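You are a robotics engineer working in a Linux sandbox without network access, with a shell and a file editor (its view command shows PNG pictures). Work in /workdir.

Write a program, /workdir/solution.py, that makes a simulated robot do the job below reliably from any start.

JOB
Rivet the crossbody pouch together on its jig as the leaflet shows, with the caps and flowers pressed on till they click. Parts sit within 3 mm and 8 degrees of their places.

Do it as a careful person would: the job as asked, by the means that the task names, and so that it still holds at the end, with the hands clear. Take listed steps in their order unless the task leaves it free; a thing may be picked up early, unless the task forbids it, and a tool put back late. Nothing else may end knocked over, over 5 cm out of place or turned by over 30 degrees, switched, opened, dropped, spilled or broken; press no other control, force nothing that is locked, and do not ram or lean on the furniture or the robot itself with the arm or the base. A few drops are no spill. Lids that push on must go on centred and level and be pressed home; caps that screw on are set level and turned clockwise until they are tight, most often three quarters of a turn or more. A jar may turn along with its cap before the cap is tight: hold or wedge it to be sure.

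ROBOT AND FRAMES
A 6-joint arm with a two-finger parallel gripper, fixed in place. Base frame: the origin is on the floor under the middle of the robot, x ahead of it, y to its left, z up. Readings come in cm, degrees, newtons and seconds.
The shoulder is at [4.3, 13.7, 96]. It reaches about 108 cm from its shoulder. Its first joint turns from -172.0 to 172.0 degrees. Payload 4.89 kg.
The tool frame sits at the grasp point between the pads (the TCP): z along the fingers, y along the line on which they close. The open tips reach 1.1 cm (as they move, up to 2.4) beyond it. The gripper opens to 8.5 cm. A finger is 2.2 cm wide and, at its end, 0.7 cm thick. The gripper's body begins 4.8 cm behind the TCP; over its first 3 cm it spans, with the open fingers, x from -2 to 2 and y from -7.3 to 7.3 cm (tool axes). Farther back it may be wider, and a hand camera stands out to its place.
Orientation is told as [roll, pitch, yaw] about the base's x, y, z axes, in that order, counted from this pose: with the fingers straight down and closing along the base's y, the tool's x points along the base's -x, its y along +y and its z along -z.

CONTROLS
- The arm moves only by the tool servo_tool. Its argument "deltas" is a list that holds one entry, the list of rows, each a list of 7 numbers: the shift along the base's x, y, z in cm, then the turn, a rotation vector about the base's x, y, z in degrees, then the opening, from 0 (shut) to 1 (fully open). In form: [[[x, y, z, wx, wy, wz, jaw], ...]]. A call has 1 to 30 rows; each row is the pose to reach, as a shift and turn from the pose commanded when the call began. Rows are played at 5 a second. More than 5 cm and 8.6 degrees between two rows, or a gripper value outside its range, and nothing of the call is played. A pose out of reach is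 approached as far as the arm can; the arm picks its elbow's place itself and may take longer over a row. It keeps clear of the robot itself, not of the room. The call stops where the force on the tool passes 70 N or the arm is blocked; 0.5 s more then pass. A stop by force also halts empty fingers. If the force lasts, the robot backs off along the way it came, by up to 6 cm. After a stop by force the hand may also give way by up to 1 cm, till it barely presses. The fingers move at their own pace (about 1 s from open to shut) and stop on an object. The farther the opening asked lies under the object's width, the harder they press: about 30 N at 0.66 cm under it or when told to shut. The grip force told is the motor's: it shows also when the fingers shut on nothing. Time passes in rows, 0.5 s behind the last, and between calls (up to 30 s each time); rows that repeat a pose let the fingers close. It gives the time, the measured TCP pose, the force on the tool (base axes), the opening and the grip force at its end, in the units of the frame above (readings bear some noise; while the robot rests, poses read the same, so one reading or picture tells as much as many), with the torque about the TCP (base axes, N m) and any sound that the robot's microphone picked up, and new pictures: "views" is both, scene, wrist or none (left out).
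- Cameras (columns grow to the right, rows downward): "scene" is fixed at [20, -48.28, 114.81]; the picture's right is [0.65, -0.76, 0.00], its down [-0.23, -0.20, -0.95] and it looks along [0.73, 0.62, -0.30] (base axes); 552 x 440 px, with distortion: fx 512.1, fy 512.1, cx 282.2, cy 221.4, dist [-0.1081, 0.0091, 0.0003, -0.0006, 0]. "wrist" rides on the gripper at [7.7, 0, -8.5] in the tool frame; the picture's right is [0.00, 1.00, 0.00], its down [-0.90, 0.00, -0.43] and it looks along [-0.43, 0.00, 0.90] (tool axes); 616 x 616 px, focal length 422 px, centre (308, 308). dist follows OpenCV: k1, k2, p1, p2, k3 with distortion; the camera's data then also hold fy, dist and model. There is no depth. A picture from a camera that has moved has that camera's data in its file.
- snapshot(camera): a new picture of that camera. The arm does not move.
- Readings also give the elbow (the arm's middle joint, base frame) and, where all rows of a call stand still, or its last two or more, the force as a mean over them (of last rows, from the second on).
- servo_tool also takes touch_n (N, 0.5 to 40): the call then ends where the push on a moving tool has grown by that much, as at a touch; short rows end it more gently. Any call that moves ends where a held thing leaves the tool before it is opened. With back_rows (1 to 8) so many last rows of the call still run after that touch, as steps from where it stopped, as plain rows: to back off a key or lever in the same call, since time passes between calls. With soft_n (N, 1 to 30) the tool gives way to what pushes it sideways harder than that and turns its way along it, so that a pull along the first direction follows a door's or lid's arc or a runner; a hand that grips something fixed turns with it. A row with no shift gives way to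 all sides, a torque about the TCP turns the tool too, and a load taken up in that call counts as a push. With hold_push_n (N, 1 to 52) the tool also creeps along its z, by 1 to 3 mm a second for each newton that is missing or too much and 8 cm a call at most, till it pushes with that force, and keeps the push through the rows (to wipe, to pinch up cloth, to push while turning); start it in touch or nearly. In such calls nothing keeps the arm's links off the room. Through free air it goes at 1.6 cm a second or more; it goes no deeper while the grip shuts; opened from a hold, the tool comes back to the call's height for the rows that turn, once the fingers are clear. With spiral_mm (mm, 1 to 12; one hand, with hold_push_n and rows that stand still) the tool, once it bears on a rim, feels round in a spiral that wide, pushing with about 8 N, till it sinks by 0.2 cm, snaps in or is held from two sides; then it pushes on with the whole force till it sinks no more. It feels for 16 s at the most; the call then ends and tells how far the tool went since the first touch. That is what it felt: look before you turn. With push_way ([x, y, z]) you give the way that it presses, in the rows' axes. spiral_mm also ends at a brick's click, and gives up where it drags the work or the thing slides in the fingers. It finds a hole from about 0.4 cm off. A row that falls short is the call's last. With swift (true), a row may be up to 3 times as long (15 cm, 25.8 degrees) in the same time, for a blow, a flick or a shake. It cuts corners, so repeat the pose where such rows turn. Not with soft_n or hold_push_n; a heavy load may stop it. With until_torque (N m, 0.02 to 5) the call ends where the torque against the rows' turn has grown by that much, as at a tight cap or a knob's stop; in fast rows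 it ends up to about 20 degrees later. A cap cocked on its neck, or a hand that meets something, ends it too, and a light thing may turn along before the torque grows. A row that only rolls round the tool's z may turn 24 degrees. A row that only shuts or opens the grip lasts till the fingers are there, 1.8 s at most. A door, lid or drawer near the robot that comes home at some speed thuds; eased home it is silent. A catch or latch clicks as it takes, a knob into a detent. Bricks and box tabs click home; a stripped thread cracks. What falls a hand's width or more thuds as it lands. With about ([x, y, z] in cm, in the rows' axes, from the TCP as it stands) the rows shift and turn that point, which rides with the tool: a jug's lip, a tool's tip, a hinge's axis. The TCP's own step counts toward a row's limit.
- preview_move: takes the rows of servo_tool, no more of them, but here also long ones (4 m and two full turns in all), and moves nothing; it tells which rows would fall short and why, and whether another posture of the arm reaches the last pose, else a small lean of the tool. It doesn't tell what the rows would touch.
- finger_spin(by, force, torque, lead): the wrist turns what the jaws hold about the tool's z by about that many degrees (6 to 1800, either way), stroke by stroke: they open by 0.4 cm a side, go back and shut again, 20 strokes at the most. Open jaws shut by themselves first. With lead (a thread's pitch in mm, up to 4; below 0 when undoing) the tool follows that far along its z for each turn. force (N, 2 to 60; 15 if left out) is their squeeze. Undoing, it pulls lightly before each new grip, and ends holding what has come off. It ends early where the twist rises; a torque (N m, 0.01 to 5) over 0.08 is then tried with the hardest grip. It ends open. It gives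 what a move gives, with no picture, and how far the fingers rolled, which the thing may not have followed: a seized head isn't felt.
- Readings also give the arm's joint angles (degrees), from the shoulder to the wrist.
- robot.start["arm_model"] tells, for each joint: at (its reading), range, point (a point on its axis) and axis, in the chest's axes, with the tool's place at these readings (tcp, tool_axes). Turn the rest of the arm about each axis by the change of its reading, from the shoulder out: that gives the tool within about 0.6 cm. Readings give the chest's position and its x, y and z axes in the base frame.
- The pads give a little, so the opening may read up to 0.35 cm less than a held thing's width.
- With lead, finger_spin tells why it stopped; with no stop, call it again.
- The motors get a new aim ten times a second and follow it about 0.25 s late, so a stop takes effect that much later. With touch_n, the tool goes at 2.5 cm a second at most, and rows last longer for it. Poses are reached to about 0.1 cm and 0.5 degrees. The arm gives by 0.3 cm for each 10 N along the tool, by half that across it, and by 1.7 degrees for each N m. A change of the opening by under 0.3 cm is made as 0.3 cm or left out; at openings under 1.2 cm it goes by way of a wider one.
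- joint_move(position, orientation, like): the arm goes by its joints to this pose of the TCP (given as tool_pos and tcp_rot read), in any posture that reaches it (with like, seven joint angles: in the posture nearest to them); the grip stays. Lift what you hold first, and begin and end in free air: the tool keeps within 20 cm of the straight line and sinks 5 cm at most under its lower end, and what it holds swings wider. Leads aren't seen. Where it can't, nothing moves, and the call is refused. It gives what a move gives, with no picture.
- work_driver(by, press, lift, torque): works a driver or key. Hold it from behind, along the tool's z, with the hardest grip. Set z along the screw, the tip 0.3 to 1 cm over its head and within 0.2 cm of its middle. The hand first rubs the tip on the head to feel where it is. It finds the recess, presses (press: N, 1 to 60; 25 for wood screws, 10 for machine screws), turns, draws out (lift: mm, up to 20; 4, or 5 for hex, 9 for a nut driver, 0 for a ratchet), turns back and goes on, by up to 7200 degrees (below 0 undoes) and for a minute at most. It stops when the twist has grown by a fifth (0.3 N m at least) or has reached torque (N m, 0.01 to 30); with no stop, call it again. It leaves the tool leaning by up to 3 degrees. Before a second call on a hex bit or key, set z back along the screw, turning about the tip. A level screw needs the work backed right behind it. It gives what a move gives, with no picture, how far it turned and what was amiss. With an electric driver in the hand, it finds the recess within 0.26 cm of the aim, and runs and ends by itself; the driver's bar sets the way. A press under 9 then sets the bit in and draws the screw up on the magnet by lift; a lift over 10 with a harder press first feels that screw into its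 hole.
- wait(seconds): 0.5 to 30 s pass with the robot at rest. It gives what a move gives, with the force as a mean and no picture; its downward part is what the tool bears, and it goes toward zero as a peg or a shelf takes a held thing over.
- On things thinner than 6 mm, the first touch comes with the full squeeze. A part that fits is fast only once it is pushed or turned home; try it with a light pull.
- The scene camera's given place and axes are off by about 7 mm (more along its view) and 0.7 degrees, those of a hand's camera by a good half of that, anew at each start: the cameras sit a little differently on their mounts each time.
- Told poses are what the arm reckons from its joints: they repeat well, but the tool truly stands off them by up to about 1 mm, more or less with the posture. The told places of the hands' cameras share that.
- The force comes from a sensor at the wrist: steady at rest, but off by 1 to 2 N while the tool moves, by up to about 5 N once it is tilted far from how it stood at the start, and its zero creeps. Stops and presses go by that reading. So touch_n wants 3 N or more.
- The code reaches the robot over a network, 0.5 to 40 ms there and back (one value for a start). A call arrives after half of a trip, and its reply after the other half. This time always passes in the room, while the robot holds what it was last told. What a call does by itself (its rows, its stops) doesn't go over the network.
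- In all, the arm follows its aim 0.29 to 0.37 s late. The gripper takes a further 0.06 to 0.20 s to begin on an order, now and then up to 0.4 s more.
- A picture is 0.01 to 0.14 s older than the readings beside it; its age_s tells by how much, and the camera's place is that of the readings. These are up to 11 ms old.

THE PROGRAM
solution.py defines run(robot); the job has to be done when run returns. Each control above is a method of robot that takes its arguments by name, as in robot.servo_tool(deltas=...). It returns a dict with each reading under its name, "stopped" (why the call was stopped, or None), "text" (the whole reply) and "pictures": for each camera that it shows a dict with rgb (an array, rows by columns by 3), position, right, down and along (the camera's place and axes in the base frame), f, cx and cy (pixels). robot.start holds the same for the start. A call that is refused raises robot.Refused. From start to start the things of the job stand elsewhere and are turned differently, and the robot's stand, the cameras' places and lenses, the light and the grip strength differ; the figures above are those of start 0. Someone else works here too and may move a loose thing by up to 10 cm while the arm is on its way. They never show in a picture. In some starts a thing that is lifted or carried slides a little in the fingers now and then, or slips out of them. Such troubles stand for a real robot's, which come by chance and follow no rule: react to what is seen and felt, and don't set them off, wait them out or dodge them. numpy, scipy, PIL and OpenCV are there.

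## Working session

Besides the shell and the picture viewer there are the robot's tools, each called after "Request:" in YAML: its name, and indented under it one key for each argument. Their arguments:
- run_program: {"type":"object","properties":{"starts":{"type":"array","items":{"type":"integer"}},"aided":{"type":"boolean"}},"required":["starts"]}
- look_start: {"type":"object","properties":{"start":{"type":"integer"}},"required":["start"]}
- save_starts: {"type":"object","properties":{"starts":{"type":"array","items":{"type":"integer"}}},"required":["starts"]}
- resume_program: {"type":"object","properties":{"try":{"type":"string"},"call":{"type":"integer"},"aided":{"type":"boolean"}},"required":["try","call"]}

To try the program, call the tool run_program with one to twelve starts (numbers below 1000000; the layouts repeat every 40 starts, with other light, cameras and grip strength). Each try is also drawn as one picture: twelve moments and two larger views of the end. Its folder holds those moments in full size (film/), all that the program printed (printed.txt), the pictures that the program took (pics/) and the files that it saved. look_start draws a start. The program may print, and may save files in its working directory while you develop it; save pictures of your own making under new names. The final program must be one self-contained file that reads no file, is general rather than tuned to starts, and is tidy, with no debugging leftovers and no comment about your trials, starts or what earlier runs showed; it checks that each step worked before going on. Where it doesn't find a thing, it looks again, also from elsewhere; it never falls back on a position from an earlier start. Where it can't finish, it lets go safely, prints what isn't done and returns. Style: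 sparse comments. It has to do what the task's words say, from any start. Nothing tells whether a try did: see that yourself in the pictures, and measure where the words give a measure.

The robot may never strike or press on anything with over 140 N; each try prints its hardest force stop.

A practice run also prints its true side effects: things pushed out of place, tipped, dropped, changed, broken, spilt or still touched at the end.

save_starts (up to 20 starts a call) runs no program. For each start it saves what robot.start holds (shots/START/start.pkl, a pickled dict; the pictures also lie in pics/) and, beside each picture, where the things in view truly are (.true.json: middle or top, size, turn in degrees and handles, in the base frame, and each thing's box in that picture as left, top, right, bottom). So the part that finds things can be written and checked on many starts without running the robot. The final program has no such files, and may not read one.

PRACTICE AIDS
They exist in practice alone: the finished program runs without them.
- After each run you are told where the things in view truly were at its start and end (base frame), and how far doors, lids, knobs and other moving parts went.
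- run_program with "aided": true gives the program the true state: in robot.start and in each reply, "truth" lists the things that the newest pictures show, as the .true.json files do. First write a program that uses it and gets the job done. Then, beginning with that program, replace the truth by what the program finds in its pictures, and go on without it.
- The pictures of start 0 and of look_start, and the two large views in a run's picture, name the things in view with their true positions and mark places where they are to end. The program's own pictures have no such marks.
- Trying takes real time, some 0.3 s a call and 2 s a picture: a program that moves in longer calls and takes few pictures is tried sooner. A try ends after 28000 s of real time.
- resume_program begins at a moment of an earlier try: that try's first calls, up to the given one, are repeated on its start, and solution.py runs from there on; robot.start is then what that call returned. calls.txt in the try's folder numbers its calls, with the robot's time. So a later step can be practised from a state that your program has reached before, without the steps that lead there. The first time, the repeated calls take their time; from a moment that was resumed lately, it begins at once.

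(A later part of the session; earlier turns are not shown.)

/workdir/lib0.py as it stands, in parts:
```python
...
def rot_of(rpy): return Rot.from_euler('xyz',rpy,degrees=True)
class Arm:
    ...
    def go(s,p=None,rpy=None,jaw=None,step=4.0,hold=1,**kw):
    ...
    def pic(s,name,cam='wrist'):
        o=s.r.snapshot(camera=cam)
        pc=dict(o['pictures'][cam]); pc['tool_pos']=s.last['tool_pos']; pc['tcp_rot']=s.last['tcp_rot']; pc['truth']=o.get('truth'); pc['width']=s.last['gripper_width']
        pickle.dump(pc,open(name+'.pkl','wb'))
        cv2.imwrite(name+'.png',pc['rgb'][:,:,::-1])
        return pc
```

View /tmp/a.png

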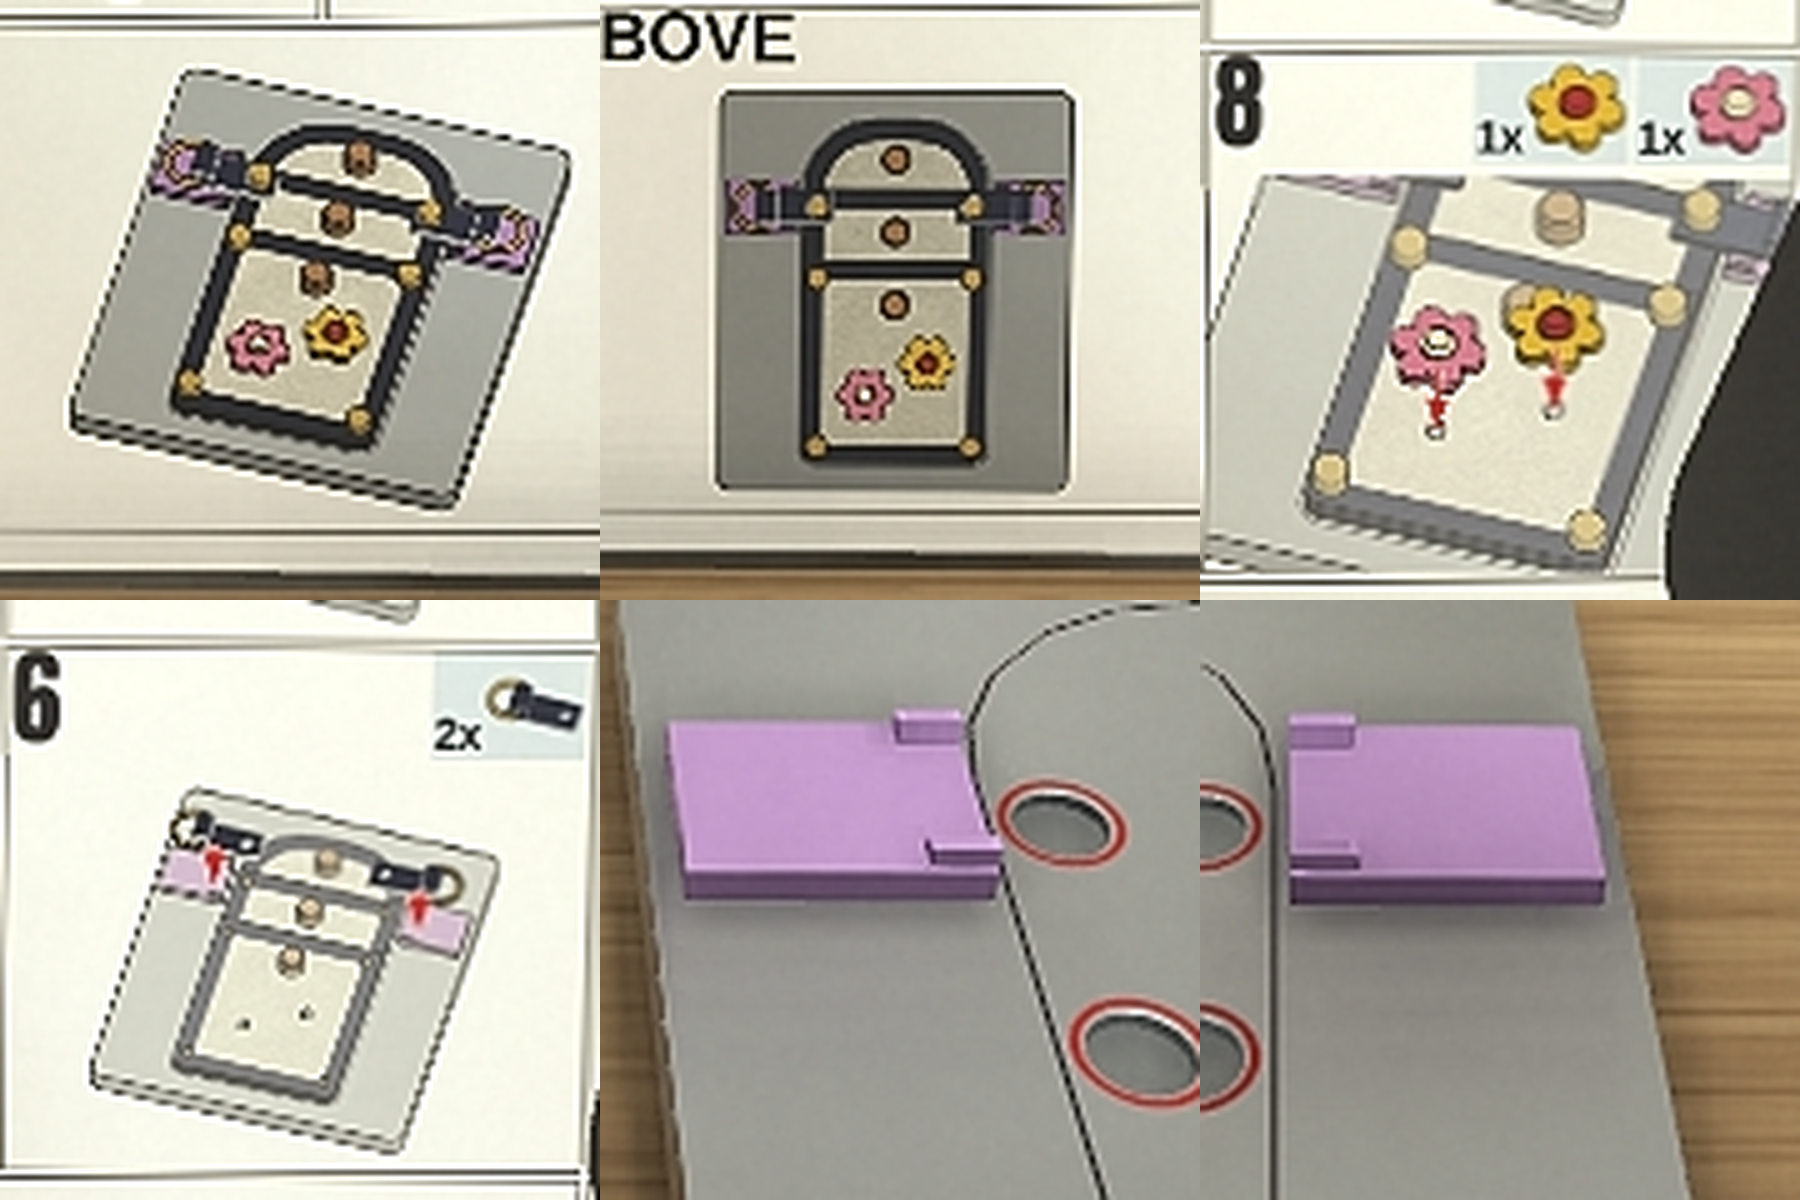

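View /tmp/b.png

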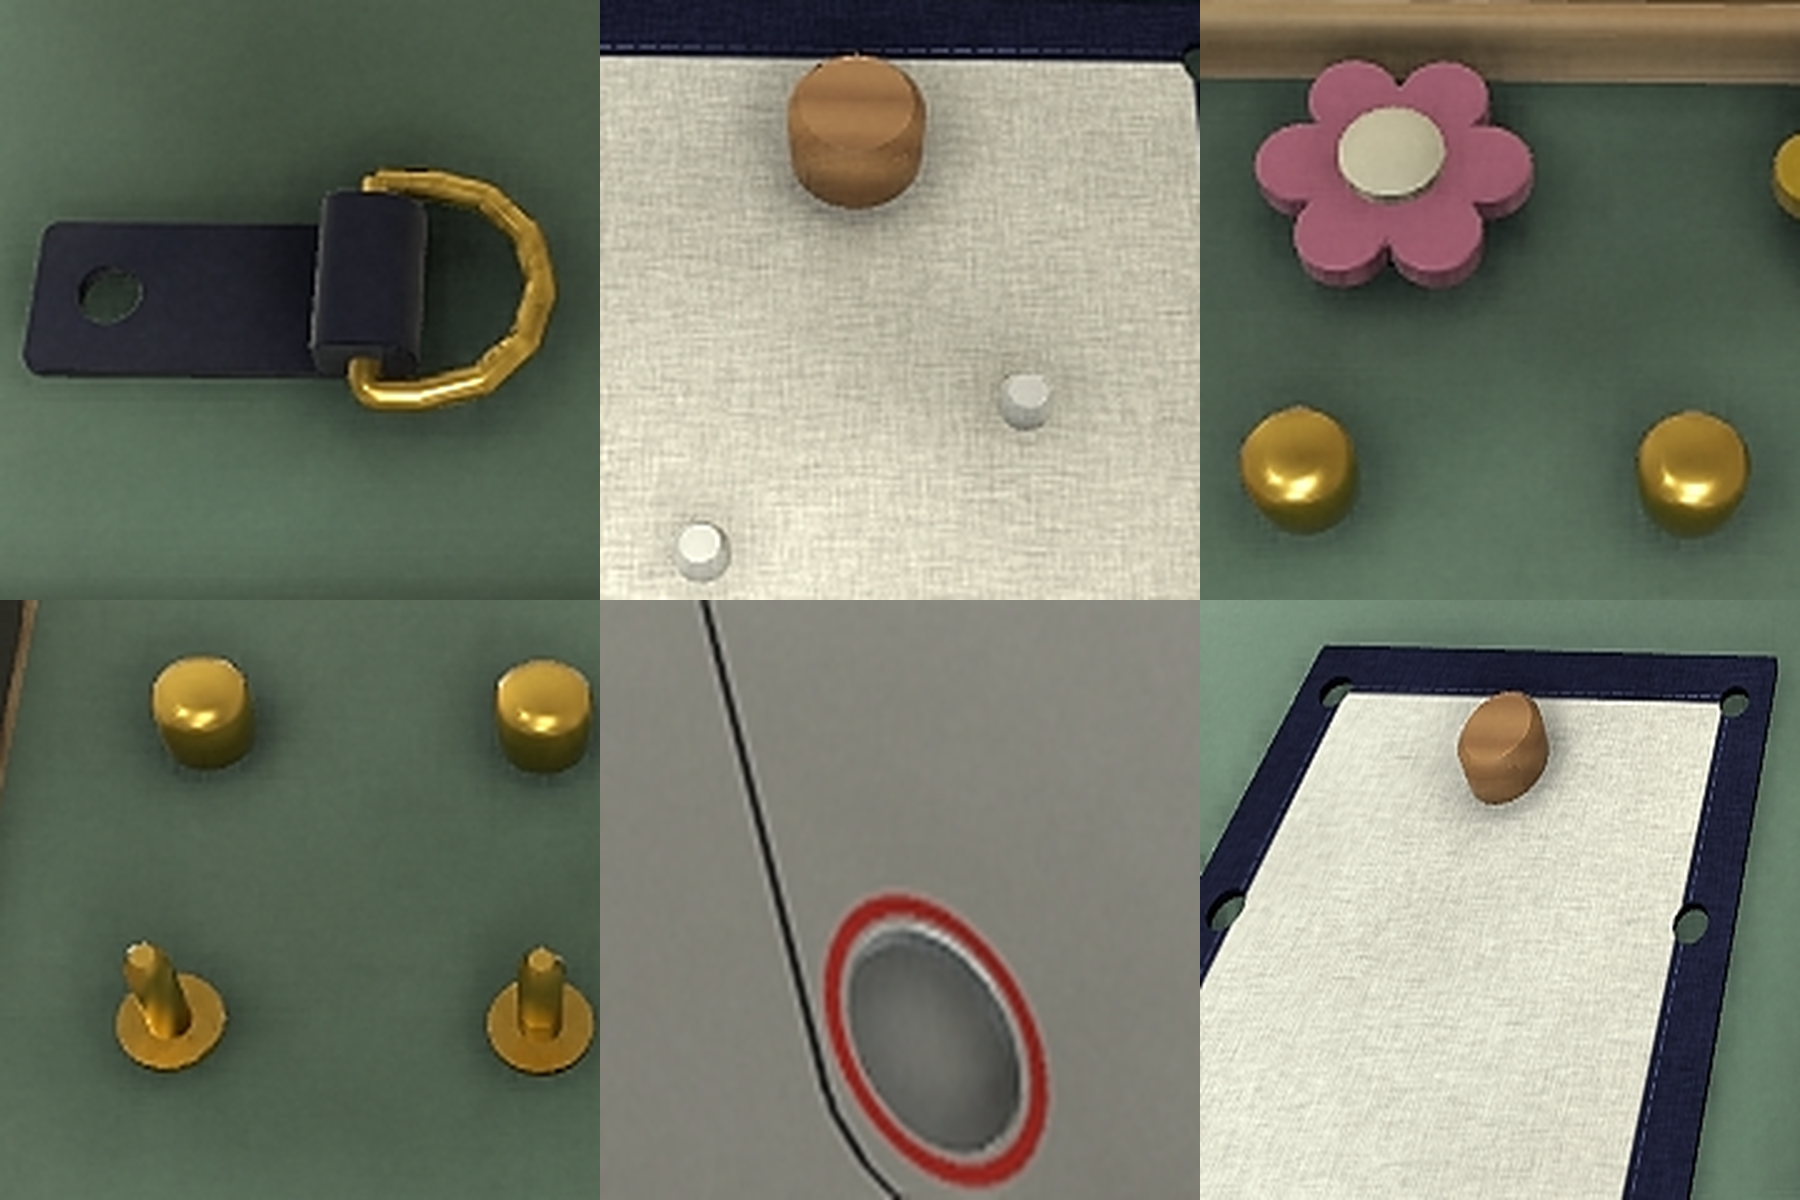

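```bash
cd /workdir; cat > reach.py <<'E'
import json,pickle,numpy as np
def need(p,elb=10):
    L=np.sqrt(42.5**2+39.2**2+2*42.5*39.2*np.cos(np.radians(elb)))
    r=np.sqrt((p[0]-6)**2+p[1]**2-13.4**2)
    for th in range(0,80):
        t=np.radians(th); o=(10*np.cos(t)+24.2*np.sin(t),10*np.sin(t)-24.2*np.cos(t))
        if np.hypot(r-o[0],p[2]-o[1]-96)<=L: return round(r,1),th
    return round(r,1),None
for s in range(30):
    th={}
    for c in ('scene','wrist'):
        for t in json.load(open(f'shots/{s}/pics/000_{c}.true.json'))['things']: th[t['name']]=t
    d=pickle.load(open(f'shots/{s}/start.pkl','rb'))
    out=[]
    for n,o in (('back panel',7.2),('tall pocket',5.5),('short pocket',3.6)):
        if n not in th: continue
        t=th[n]; a=np.radians(t['yaw']+90); p=np.array(t['centre'])+[o*np.cos(a),o*np.sin(a),0.8]
        out.append((n[:4],t['centre'][:2],need(p)))
    print(s,d['arm_model']['point'][0],d['chest position'][2],[(a,b,float(c[0]),c[1]) for a,b,c in out],[k for k in th if k not in('back panel','tall pocket','short pocket','rivet post','rivet cap','strap tab','felt flower')])
E
python3 reach.py
python3 -c "
from PIL import Image
import pickle
M=Image.new('RGB',(6*300,5*240))
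for i in range(30):
    d=pickle.load(open(f'shots/{i}/start.pkl','rb'))
    M.paste(Image.fromarray(d['pictures']['wrist']['rgb']).rotate(180).crop((0,0,616,400)).resize((300,195)),((i%6)*300,(i//6)*240))
M.save('/tmp/a.png')
"
```

```text
0 [6.0, 0.0, 0.0] 95.99 [('back', [86.5, 52.6], 101.3, 28), ('tall', [85.7, 38.7], 92.6, 4), ('shor', [89.7, -20.0], 88.6, 0)] []
1 [6.0, 0.0, 0.0] 96.0 [('back', [77.9, 42.3], 88.5, 0), ('tall', [76.7, 28.3], 80.1, 0), ('shor', [81.9, -30.0], 83.9, 0)] ['rivet tray']
2 [6.0, 0.0, 0.0] 96.01 [('back', [78.0, 46.7], 91.0, 0), ('tall', [77.9, 32.7], 83.0, 0), ('shor', [81.0, -23.7], 81.0, 0)] []
3 [6.0, 0.0, 0.0] 95.97 [('back', [86.7, 55.4], 103.0, 34), ('tall', [86.0, 41.4], 94.0, 7), ('shor', [89.7, -13.1], 87.3, 0)] []
4 [6.0, 0.0, 0.0] 96.0 [('back', [87.1, 41.0], 96.6, 14), ('tall', [87.5, 27.0], 90.2, 0), ('shor', [91.5, -30.0], 93.0, 5)] []
5 [6.0, 0.0, 0.0] 95.99 [('back', [82.6, 58.9], 101.7, 29), ('tall', [82.6, 44.9], 92.7, 4), ('shor', [86.9, -15.0], 84.8, 0)] []
6 [6.0, 0.0, 0.0] 96.0 [('back', [77.9, 52.5], 93.8, 7), ('tall', [76.8, 38.6], 84.3, 0), ('shor', [80.8, -19.2], 79.5, 0)] []
7 [6.0, 0.0, 0.0] 95.99 [('back', [76.6, 41.3], 87.0, 0), ('tall', [76.0, 27.3], 79.1, 0), ('shor', [80.7, -30.2], 82.8, 0)] []
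8 [6.0, 0.0, 0.0] 96.02 [('back', [76.6, 54.7], 94.2, 7), ('tall', [76.2, 40.7], 84.9, 0), ('shor', [81.9, -20.0], 80.9, 0)] []
9 [6.0, 0.0, 0.0] 96.0 [('back', [82.0, 65.1], 104.9, 44), ('tall', [82.1, 51.1], 95.4, 11), ('shor', [86.2, -8.2], 83.1, 0)] []
10 [6.0, 0.0, 0.0] 96.0 [('back', [87.9, 44.7], 98.7, 20), ('tall', [87.2, 30.7], 91.0, 0), ('shor', [90.9, -28.7], 92.1, 3)] []
11 [6.0, 0.0, 0.0] 96.0 [('back', [82.4, 59.6], 101.8, 29), ('tall', [82.0, 45.6], 92.4, 3), ('shor', [86.3, -14.4], 84.1, 0)] []
12 [6.0, 0.0, 0.0] 96.0 [('back', [81.9, 53.3], 97.7, 17), ('tall', [81.0, 39.3], 88.5, 0), ('shor', [86.5, -19.8], 85.3, 0)] []
13 [6.0, 0.0, 0.0] 96.0 [('back', [76.6, 49.5], 91.1, 0), ('tall', [75.6, 35.5], 81.9, 0), ('shor', [81.4, -24.0], 81.5, 0)] []
14 [6.0, 0.0, 0.0] 96.01 [('back', [76.7, 50.3], 91.8, 2), ('tall', [76.2, 36.3], 82.9, 0), ('shor', [81.5, -19.2], 80.3, 0)] []
15 [6.0, 0.0, 0.0] 96.0 [('back', [87.7, 53.4], 102.7, 33), ('tall', [86.8, 39.4], 93.8, 7), ('shor', [90.1, -18.9], 88.7, 0)] []
16 [6.0, 0.0, 0.0] 96.0 [('back', [82.2, 50.9], 96.7, 14), ('tall', [81.6, 36.9], 88.0, 0), ('shor', [86.3, -20.4], 85.3, 0)] []
17 [6.0, 0.0, 0.0] 96.0 [('back', [78.0, 56.5], 96.4, 13), ('tall', [77.7, 42.5], 87.1, 0), ('shor', [81.9, -15.0], 79.8, 0)] []
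18 [6.0, 0.0, 0.0] 96.0 [('back', [86.7, 53.8], 102.0, 30), ('tall', [85.9, 39.9], 93.2, 5), ('shor', [89.6, -19.8], 88.4, 0)] []
19 [6.0, 0.0, 0.0] 96.0 [('back', [76.8, 59.1], 96.7, 14), ('tall', [75.8, 45.1], 86.6, 0), ('shor', [81.6, -14.9], 79.4, 0)] []
20 [6.0, 0.0, 0.0] 96.0 [('back', [86.4, 59.4], 105.3, 47), ('tall', [87.0, 45.5], 97.0, 15), ('shor', [90.7, -14.4], 88.4, 0)] []
21 [6.0, 0.0, 0.0] 95.99 [('back', [87.3, 46.8], 99.3, 21), ('tall', [87.5, 32.8], 92.1, 2), ('shor', [91.9, -24.3], 91.8, 2)] []
22 [6.0, 0.0, 0.0] 95.99 [('back', [88.0, 57.5], 105.3, 47), ('tall', [87.6, 43.5], 96.4, 13), ('shor', [90.0, -14.5], 87.8, 0)] []
23 [6.0, 0.0, 0.0] 96.01 [('back', [85.6, 55.9], 102.4, 32), ('tall', [85.3, 41.9], 93.6, 6), ('shor', [91.5, -13.7], 89.1, 0)] []
24 [6.0, 0.0, 0.0] 96.01 [('back', [81.7, 57.4], 99.9, 23), ('tall', [81.4, 43.4], 90.8, 0), ('shor', [85.9, -15.4], 83.9, 0)] []
25 [6.0, 0.0, 0.0] 96.0 [('back', [87.3, 45.8], 98.7, 19), ('tall', [86.7, 31.8], 90.9, 0), ('shor', [91.9, -25.0], 92.0, 2)] []
26 [6.0, 0.0, 0.0] 95.99 [('back', [82.3, 42.8], 92.8, 4), ('tall', [81.6, 28.9], 85.0, 0), ('shor', [86.0, -28.6], 87.4, 0)] []
27 [6.0, 0.0, 0.0] 96.01 [('back', [73.0, 52.5], 89.9, 0), ('tall', [72.6, 38.5], 80.6, 0), ('shor', [76.9, -20.0], 76.0, 0)] []
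28 [6.0, 0.0, 0.0] 95.98 [('back', [71.4, 43.0], 83.4, 0), ('tall', [71.3, 29.0], 75.4, 0), ('shor', [76.4, -28.7], 78.2, 0)] []
29 [6.0, 0.0, 0.0] 95.99 [('back', [77.6, 55.9], 95.6, 11), ('tall', [77.0, 41.9], 86.1, 0), ('shor', [81.2, -13.2], 78.8, 0)] []
```

```bash
cd /workdir; cat lib0.py > solution.py; cat >> solution.py <<'E'
def run(robot):
    a=Arm(robot)
    def st(n): 
        o=a.last; print(n,np.round(np.array(o['tool_pos'])-a.p,3),np.round((rot_of(o['tcp_rot'])*a.R.inv()).as_rotvec(degrees=True),2),o['contact_force'],o['gripper_width'],o['grasp_force'],o['stopped'],o['time'])
    views=[([88,20,88],[0,0,0]),([85,20,84],[0,0,0]),([90,20,82],[0,0,0]),([82,20,82],[0,0,0]),([88,20,88],[0,0,45]),([87,20,88],[0,0,90]),([88,20,88],[0,0,-45]),([87,20,88],[0,0,-90]),([86,20,88],[0,0,-140]),([90,20,86],[0,-20,0]),([88,17,86],[0,0,0]),([88,23,86],[0,0,0])]
    for i,(p,rpy) in enumerate(views):
        a.go(p,rpy); st(f'v{i}')
        a.last=robot.wait(seconds=0.5); st('  w')
        a.pic(f'j{i}')
    a.go([86,20,88],[0,0,0])
    for i,j in enumerate([0.6,0.3,0.15,0.0]):
        a.go(jaw=j,hold=5); st(f'jaw{j}'); a.pic(f'f{i}')
    for d in (0.02,0.02,0.05,-0.05,-0.1,0.1):
        a.go(a.p+[d,d,0]); st(f'small{d}')
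    a.go([84,20,79.5]); st('above')
    o=a.go([84,20,76.5],step=0.2,touch_n=4); print(o['text'])
    print(a.r.wait(seconds=1)['text'])
    a.go([84,20,88],jaw=1.0);  st('up')
    for i,(p,rpy) in enumerate([([88,39,88],[0,0,0]),([85,39,83],[0,0,0]),([91,39,82],[0,-10,0]),([88,52,88],[0,-20,0]),([82,52,84],[0,-5,0]),([91,52,83],[0,-25,0])]):
        a.go(p,rpy); st(f'p{i}'); a.pic(f'p{i}')
    print(robot.preview_move(deltas=[[[5,0,0,0,0,0,1],[10,0,0,0,0,0,1]]]))
E
```

```text
(no output)
```

Request:
run_program:
  starts: [0]

```text
start 0: the program ran to its end; ended at 69 s after 68 calls; force stops 0; side effects: none; picture: runs/005_start0/film.png
truly, at the start (base frame, cm): rivet post middle [78.1, -0.6, 76.3], turned -90.0 degrees; rivet post middle [78.1, -4.8, 76.3], turned -90.0 degrees; rivet post middle [78.0, -9.0, 76.3], turned -90.0 degrees; rivet post middle [82.3, -0.7, 76.3], turned -90.0 degrees; rivet post middle [82.3, -4.9, 76.3], turned -90.0 degrees; rivet post middle [82.2, -9.0, 76.3], turned -90.0 degrees; back panel middle [86.5, 52.6, 76.2], turned -91.0 degrees; tall pocket middle [85.7, 38.7, 76.2], turned -91.0 degrees; short pocket middle [89.7, -20.0, 76.2], turned -90.0 degrees; strap tab middle [79.0, -16.0, 76.0], turned -90.0 degrees; strap tab middle [79.0, -23.0, 76.0], turned -90.0 degrees; rivet cap middle [86.5, -0.7, 76.0], turned -90.0 degrees; rivet cap middle [86.5, -4.9, 76.0], turned -90.0 degrees; rivet cap middle [86.4, -9.1, 76.0], turned -90.0 degrees; rivet cap middle [90.7, -0.7, 76.0], turned -90.0 degrees; rivet cap middle [90.7, -4.9, 76.0], turned -90.0 degrees
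truly, at the end (base frame, cm): rivet post middle [78.1, -0.6, 76.3], turned -90.0 degrees; rivet post middle [78.1, -4.8, 76.3], turned -90.0 degrees; rivet post middle [78.0, -9.0, 76.3], turned -90.0 degrees; rivet post middle [82.3, -0.7, 76.3], turned -90.0 degrees; rivet post middle [82.3, -4.9, 76.3], turned -90.0 degrees; rivet post middle [82.2, -9.0, 76.3], turned -90.0 degrees; back panel middle [86.5, 52.6, 76.2], turned -91.0 degrees; tall pocket middle [85.7, 38.7, 76.2], turned -91.0 degrees; short pocket middle [89.7, -20.0, 76.2], turned -90.0 degrees; strap tab middle [79.0, -16.0, 76.0], turned -90.0 degrees; strap tab middle [79.0, -23.0, 76.0], turned -90.0 degrees; rivet cap middle [86.5, -0.7, 76.0], turned -90.0 degrees; rivet cap middle [86.5, -4.9, 76.0], turned -90.0 degrees; rivet cap middle [86.4, -9.1, 76.0], turned -90.0 degrees; rivet cap middle [90.7, -0.7, 76.0], turned -90.0 degrees; rivet cap middle [90.7, -4.9, 76.0], turned -90.0 degrees
24 0.1 None 46.2
jaw0.0 [-0.01  0.06  0.01] [-0.   0.1  0.1] [0.3, 0.2, -0.1] 0.0 22.4 None 48.5
small0.02 [-0.03  0.04  0.01] [-0.   0.1  0.1] [0.2, 0.2, -0.1] 0.0 22.2 None 49.5
small0.02 [-0.05  0.02  0.01] [-0.   0.1  0.1] [0.1, 0.4, 0.0] 0.0 21.7 None 50.5
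small0.05 [0.   0.03 0.  ] [-0.   0.1  0.1] [0.6, 0.2, -0.1] 0.0 22.6 None 51.5
small-0.05 [-0.02  0.01  0.01] [-0.   0.1  0.1] [0.5, 0.2, -0.4] 0.0 22.4 None 52.5
small-0.1 [-0.03  0.05  0.02] [-0.   0.1  0.1] [0.3, 0.7, -0.2] 0.0 22.3 None 53.5
small0.1 [-0.03  0.03  0.01] [-0.   0.1  0.1] [0.0, 0.3, 0.2] 0.0 22.1 None 54.5
above [0.04 0.04 0.01] [-0.   0.1  0.1] [0.4, 0.0, -0.2] 0.0 22.9 None 55.9
time: 57.7
tool_pos: [83.98, 20.05, 78.81]
tcp_rot: [0.0, 0.1, 0.1]
contact_force: [0.3, 0.5, 0.0]
moment: [-0.08, 0.06, 0.01]
gripper_width: 0.0
grasp_force: 19.7
joint angles: [4.8, 54.3, 0.0, 62.6, 116.8, 90.0, 4.7]
elbow: [40.29, 3.59, 120.8]
joints allow a turn about the tool's z of: [170.0, -180.0]
chest position: [0.0, 0.01, 95.99]
chest axes: [[1.0, 0.0, 0.0], [0.0, 1.0, 0.0], [0.0, 0.0, 1.0]]
stopped in row 6: the force on the tool changed by as much as was asked; the commanded pose now lies on the row's line, as far along as the tool got
time: 59.2
tool_pos: [83.99, 20.05, 78.81]
tcp_rot: [0.0, 0.1, 0.1]
contact_force: [0.4, 0.4, 0.0]
mean force: [0.34, 0.41, -0.01]
moment: [-0.08, 0.07, 0.02]
gripper_width: 0.0
grasp_force: 22.7
joint angles: [4.8, 54.3, 0.0, 62.6, 116.9, 90.0, 4.7]
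elbow: [40.29, 3.59, 120.8]
chest position: [0.0, 0.01, 95.99]
chest axes: [[1.0, 0.0, 0.0], [0.0, 1.0, 0.0], [0.0, 0.0, 1.0]]
up [ 0.02 -0.07 -0.03] [0.1 0.2 0.1] [0.3, 0.8, -0.5] 8.48 0.0 None 60.5
p0 [ 0.   -0.01 -0.05] [-0.   0.2  0.1] [0.6, 0.1, -0.7] 8.48 0.0 None 62.3
p1 [-0.05 -0.04 -0.08] [-0.   0.1  0.1] [0.3, 0.1, -0.2] 8.48 0.0 None 63.6
p2 [-0.01 -0.06 -0.03] [0.2  0.1  0.13] [-0.1, 0.0, 0.1] 8.48 0.1 None 64.8
p3 [ 0.01  0.   -0.04] [0.09 0.3  0.13] [-1.1, 0.2, -0.1] 8.48 0.1 None 66.5
p4 [-0.03 -0.05 -0.06] [ 0.  -0.2  0.1] [0.1, 0.4, -0.2] 8.48 0.0 None 67.7
p5 [-0.02 -0.08 -0.03] [-0.   0.2  0.1] [-1.0, 0.5, 0.3] 8.48 0.1 None 69.1
{'stopped': None, 'text': 'would fall short: row 1, 2 (row 1: joint 3 at its end (1 is at the shoulder); short by 4.1 cm and 0.0 degrees; no clear posture reaches the last pose from here)', 'would fall short': 'row 1, 2 (row 1: joint 3 at its end (1 is at the shoulder); short by 4.1 cm and 0.0 degrees; no clear posture reaches the last pose from here)', 'pictures': {}}
```

```bash
cd /workdir/runs/005_start0; head -32 printed.txt; python3 -c "
from PIL import Image
M=Image.new('RGB',(1848,1232))
for i,n in enumerate(['j2','f0','f2','f3','p2','p5']):
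    M.paste(Image.open(n+'.png').rotate(180),((i%3)*616,(i//3)*616))
M.save('/tmp/a.png')
import pickle
print({k:v for k,v in pickle.load(open('j4.pkl','rb')).items() if k!='rgb'})"
```

```text
v0 [-0.05 -0.01  0.01] [-0.   0.1  0.1] [0.4, 0.2, -0.2] 8.52 0.1 None 2.6
  w [-0.05  0.    0.  ] [0.  0.  0.1] [0.4, 0.3, -0.5] 8.52 0.0 None 3.6
v1 [-0.01  0.05  0.05] [0.  0.  0.1] [0.1, 0.4, 0.1] 8.52 0.1 None 4.9
  w [-0.01  0.05  0.04] [0.  0.  0.1] [0.3, 0.2, 0.0] 8.52 0.1 None 5.9
v2 [-0.03  0.01 -0.01] [-0.   0.1  0.1] [-0.1, 0.2, -0.6] 8.52 0.1 None 7.1
  w [-0.04  0.02  0.  ] [0.  0.  0.1] [0.0, 0.2, -0.4] 8.52 0.1 None 8.2
v3 [-0.02  0.    0.01] [ 0.  -0.1  0.1] [0.4, -0.5, 0.0] 8.52 0.3 None 9.4
  w [-0.01 -0.01  0.01] [0.  0.  0.1] [0.6, 0.0, -0.1] 8.52 0.0 None 10.4
v4 [-0.05 -0.01 -0.07] [-0.07  0.21  0.2 ] [0.1, 0.3, -0.4] 8.52 0.2 None 12.4
  w [-0.05  0.   -0.05] [-0.07  0.07  0.1 ] [0.1, 0.2, -0.6] 8.52 0.1 None 13.4
v5 [0.   0.08 0.  ] [-0.1  0.1 -0.1] [0.4, 0.2, -0.1] 8.52 0.1 None 15.5
  w [ 0.    0.08 -0.01] [-0.1  0.1 -0.2] [0.5, 0.2, -0.1] 8.52 0.1 None 16.5
v6 [-0.02  0.   -0.02] [ 0.    0.14 -0.1 ] [0.6, -0.1, -0.1] 8.52 0.0 None 20.7
  w [-0.02  0.   -0.01] [0.   0.14 0.  ] [0.7, -0.3, 0.0] 8.52 0.1 None 21.7
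v7 [-0.03  0.01  0.01] [-0.   0.2  0.2] [0.2, 0.0, -0.4] 8.52 0.0 None 23.8
  w [-0.03  0.01  0.  ] [-0.   0.2  0.3] [0.3, 0.3, -0.4] 8.52 0.1 None 24.8
v8 [ 0.02 -0.01  0.01] [0.15 0.13 0.1 ] [0.5, -0.2, -0.1] 8.52 0.1 None 27.0
  w [ 0.02 -0.01  0.02] [0.15 0.13 0.1 ] [0.6, -0.2, 0.0] 8.52 0.1 None 28.0
v9 [-0.02  0.05  0.05] [-0.   0.1  0.2] [-0.2, 1.1, 0.1] 8.52 0.0 None 32.4
  w [-0.03  0.05  0.05] [-0.   0.1  0.1] [-0.5, 1.0, 0.1] 8.52 0.1 None 33.4
v10 [-0.01 -0.01  0.03] [-0.   0.1  0.1] [0.8, -0.2, 0.2] 8.52 0.1 None 34.9
  w [0.01 0.01 0.03] [-0.   0.1  0.1] [0.8, -0.2, 0.0] 8.52 0.0 None 35.9
v11 [-0.01  0.02  0.04] [-0.1  0.1  0.1] [0.2, -0.3, -0.4] 8.52 0.0 None 37.1
  w [-0.01  0.    0.02] [-0.   0.1  0.1] [0.2, -0.4, -0.6] 8.52 0.2 None 38.1
jaw0.6 [-0.01  0.06  0.  ] [-0.   0.1  0.1] [0.3, 0.1, -0.2] 5.12 0.1 None 41.8
jaw0.3 [-0.01  0.06  0.01] [-0.   0.1  0.1] [0.1, 0.1, 0.1] 2.52 0.0 None 44.0
jaw0.15 [-0.01  0.06  0.01] [-0.   0.1  0.1] [0.2, 0.2, -0.1] 1.24 0.1 None 46.2
jaw0.0 [-0.01  0.06  0.01] [-0.   0.1  0.1] [0.3, 0.2, -0.1] 0.0 22.4 None 48.5
small0.02 [-0.03  0.04  0.01] [-0.   0.1  0.1] [0.2, 0.2, -0.1] 0.0 22.2 None 49.5
small0.02 [-0.05  0.02  0.01] [-0.   0.1  0.1] [0.1, 0.4, 0.0] 0.0 21.7 None 50.5
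small0.05 [0.   0.03 0.  ] [-0.   0.1  0.1] [0.6, 0.2, -0.1] 0.0 22.6 None 51.5
small-0.05 [-0.02  0.01  0.01] [-0.   0.1  0.1] [0.5, 0.2, -0.4] 0.0 22.4 None 52.5
{'position': array([82.52, 14.43, 96.4 ]), 'right': array([-0.7081,  0.7061,  0.0011]), 'down': array([0.6382, 0.6393, 0.429 ]), 'along': array([ 0.3023,  0.3045, -0.9033]), 'f': 421.9, 'cx': 308.0, 'cy': 308.0, 'age_s': 0.12, 'tool_pos': [87.95, 20.0, 87.95], 'tcp_rot': [0.0, 0.1, 45.1], 'truth': None, 'width': 8.52}
```

View /tmp/a.png

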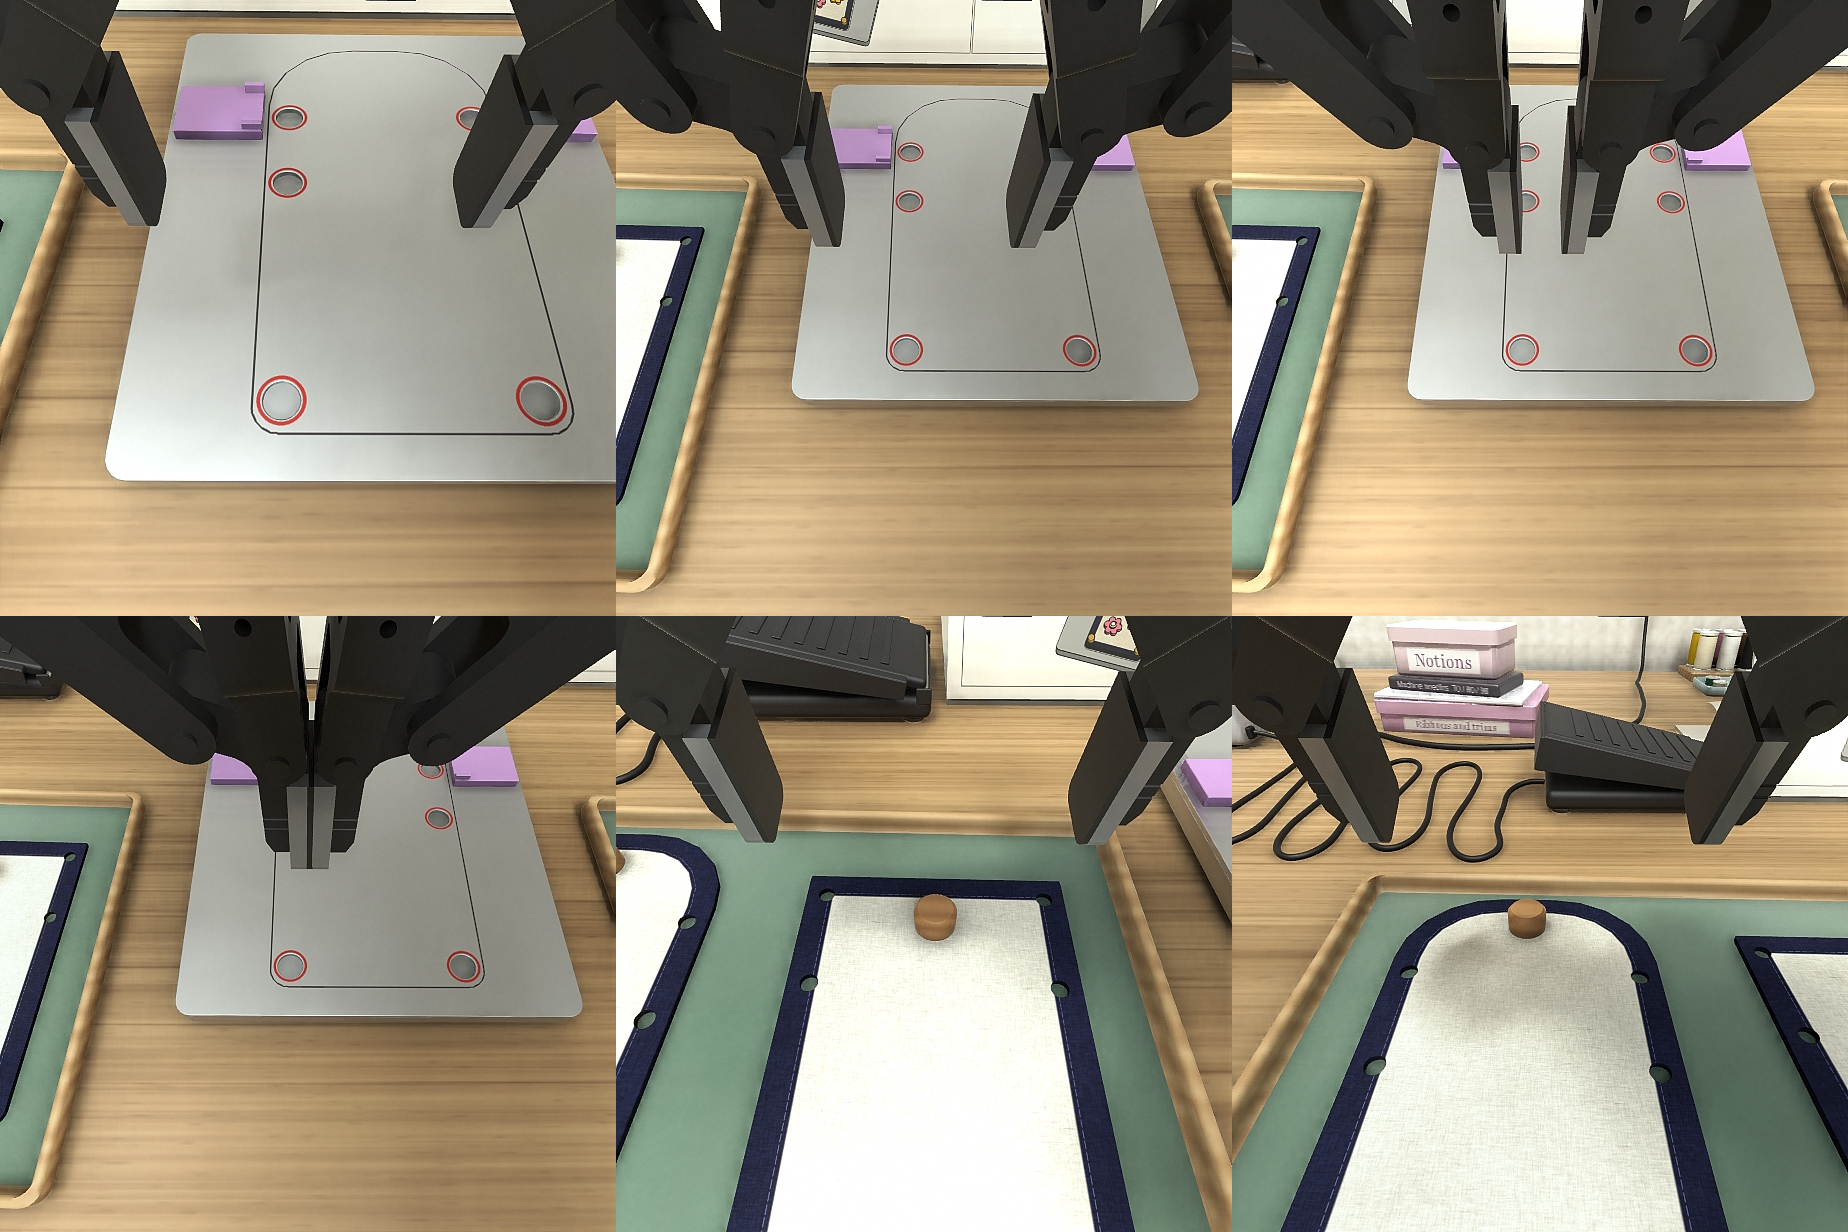

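```bash
cd /workdir; cat > an0.py <<'E'
import numpy as np, cv2, pickle, sys
from scipy.spatial.transform import Rotation as Rot
from scipy.optimize import least_squares
np.set_printoptions(precision=3,suppress=True,linewidth=160)
R0=np.diag([-1.,1,-1])
def load(p): return pickle.load(open(p,'rb'))
def camR(pc):
    M=np.c_[pc['right'],pc['down'],pc['along']]; u,_,v=np.linalg.svd(M); return u@v
def cam(pc,x=np.zeros(6)):
    R=camR(pc); return R@Rot.from_rotvec(np.radians(x[3:6])).as_matrix(), np.array(pc['position'])+R@x[:3]
def proj(pc,P,x=np.zeros(6)):
    R,c=cam(pc,x); q=(np.atleast_2d(P)-c)@R; return q[:,:2]/q[:,2:]*pc['f']+[pc['cx'],pc['cy']]
def back(pc,uv,z,x=np.zeros(6)):
    R,c=cam(pc,x); uv=np.atleast_2d(uv); d=np.c_[(uv-[pc['cx'],pc['cy']])/pc['f'],np.ones(len(uv))]@R.T
    return c+d*((z-c[2])/d[:,2])[:,None]
def rings(pc,z=76.4,x=np.zeros(6)):
    im=pc['rgb'].astype(np.float32); r=im[...,0]-np.maximum(im[...,1],im[...,2])
    red=(r/(im[...,0]+20))
    m=(red>0.3).astype(np.uint8)
    n,l,st,ce=cv2.connectedComponentsWithStats(cv2.dilate(m,np.ones((3,3))))
    out=[]
    for i in range(1,n):
        if st[i,4]<40 or st[i,4]>4000: continue
        v,u=np.nonzero(l==i); w=np.clip(r[v,u]-10,0,None)
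        P=back(pc,np.c_[u,v],z,x)[:,:2]
        A=np.c_[2*P,np.ones(len(P))]*np.sqrt(w)[:,None]; s=np.linalg.lstsq(A,(P**2).sum(1)*np.sqrt(w),rcond=None)[0]
        rad=np.sqrt(max(s[2]+s[0]**2+s[1]**2,0)); d=np.linalg.norm(P-s[:2],axis=1)-rad; rms=np.sqrt((w*d*d).sum()/w.sum())
        ang=np.unique((np.arctan2(*(P-s[:2]).T)/(2*np.pi)*24+12).astype(int))
        if 0.6<rad<1.1 and rms<0.09 and len(ang)>=23: out.append((s[:2],rad,rms))
    return out
def ortho(pc,z,x0,x1,y0,y1,res,x=np.zeros(6)):
    X,Y=np.meshgrid(np.arange(x1,x0,-res),np.arange(y1,y0,-res),indexing='ij')
    uv=proj(pc,np.c_[X.ravel(),Y.ravel(),np.full(X.size,z)],x).astype(np.float32).reshape(*X.shape,2)
    return cv2.remap(pc['rgb'],uv[...,0],uv[...,1],cv2.INTER_CUBIC)
if __name__=='__main__':
    pcs=[load(f'runs/005_start0/j{i}.pkl') for i in range(12)]
    ref=np.array(sorted([tuple(r[0]) for r in rings(pcs[0])],key=lambda p:(round(p[0]/2),p[1]))); print(ref)
    obs=[]
    for k,pc in enumerate(pcs):
        for c,rad,rms in rings(pc):
            j=np.argmin(np.linalg.norm(ref-c,axis=1))
            if np.linalg.norm(ref[j]-c)<1.5: obs.append((k,j,proj(pc,[*c,76.4])[0],rad,rms))
    print(len(obs),np.mean([o[3] for o in obs]),np.mean([o[4] for o in obs]))
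    def res(p):
        return np.concatenate([back(pcs[k],uv,p[6],p[:6])[0,:2]-p[7+2*j:9+2*j] for k,j,uv,_,_ in obs])
    s=least_squares(res,np.r_[np.zeros(6),76.4,ref.ravel()]); print(s.x[:7],s.fun.std()); Q=s.x[7:].reshape(-1,2); print(Q)
    print(np.linalg.norm(Q[:,None]-Q[None],axis=2))
    J=s.jac; print('sd',np.sqrt(np.diag(np.linalg.inv(J.T@J)))[:7]*s.fun.std())
    F=s.fun.reshape(-1,2)
    for k in range(12):
        f=F[[o[0]==k for o in obs]]; print(k,len(f),f.mean(0),f.std(0))
    np.save('/tmp/x0.npy',s.x[:6])
    for pc in pcs[:5]:
        Rt=Rot.from_euler('xyz',pc['tcp_rot'],degrees=True).as_matrix()@R0
        print(Rt.T@(pc['position']-np.array(pc['tool_pos'])), (Rt.T@camR(pc)).T.ravel())
E
python3 an0.py
```

```text
[[85.486 12.121]
 [85.51  20.811]
 [94.839 12.124]
 [94.9   20.804]
 [98.77  12.126]
 [98.845 20.801]]
63 0.775930368329734 0.05179705370447559
[ 0.137 -0.269 -0.273 -0.219 -0.326 -0.298 76.378] 0.011270293286135371
[[85.271 12.028]
 [85.259 20.814]
 [94.756 12.035]
 [94.751 20.827]
 [98.751 12.044]
 [98.75  20.832]]
[[ 0.     8.786  9.485 12.935 13.48  16.099]
 [ 8.786  0.    12.933  9.492 16.092 13.491]
 [ 9.485 12.933  0.     8.792  3.995  9.661]
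 [12.935  9.492  8.792  0.     9.652  3.999]
 [13.48  16.092  3.995  9.652  0.     8.788]
 [16.099 13.491  9.661  3.999  8.788  0.   ]]
sd [0.011 0.011 0.012 0.02  0.027 0.025 0.014]
0 6 [0.012 0.005] [0.002 0.002]
1 5 [0.008 0.016] [0.003 0.002]
2 4 [-0.004 -0.001] [0.002 0.003]
3 5 [-0.002 -0.008] [0.006 0.003]
4 6 [-0.008 -0.017] [0.002 0.003]
5 6 [ 0.    -0.004] [0.005 0.004]
6 5 [-0.014  0.013] [0.002 0.003]
7 5 [-0.026  0.001] [0.004 0.004]
8 5 [ 0.006 -0.011] [0.005 0.002]
9 6 [-0.    -0.008] [0.002 0.002]
10 6 [0.016 0.006] [0.002 0.004]
11 4 [0.009 0.016] [0.001 0.002]
[ 7.71  -0.127 -8.42 ] [-0.001  1.    -0.001 -0.903 -0.001 -0.43  -0.43   0.001  0.903]
[ 7.71  -0.117 -8.42 ] [-0.001  1.    -0.001 -0.903 -0.001 -0.43  -0.43   0.001  0.903]
[ 7.7   -0.127 -8.42 ] [-0.001  1.    -0.001 -0.903 -0.002 -0.43  -0.43   0.001  0.903]
[ 7.69  -0.127 -8.41 ] [-0.001  1.    -0.001 -0.903 -0.002 -0.43  -0.43   0.     0.903]
[ 7.793 -0.085 -8.436] [-0.     1.    -0.001 -0.903 -0.001 -0.431 -0.431  0.001  0.903]
```

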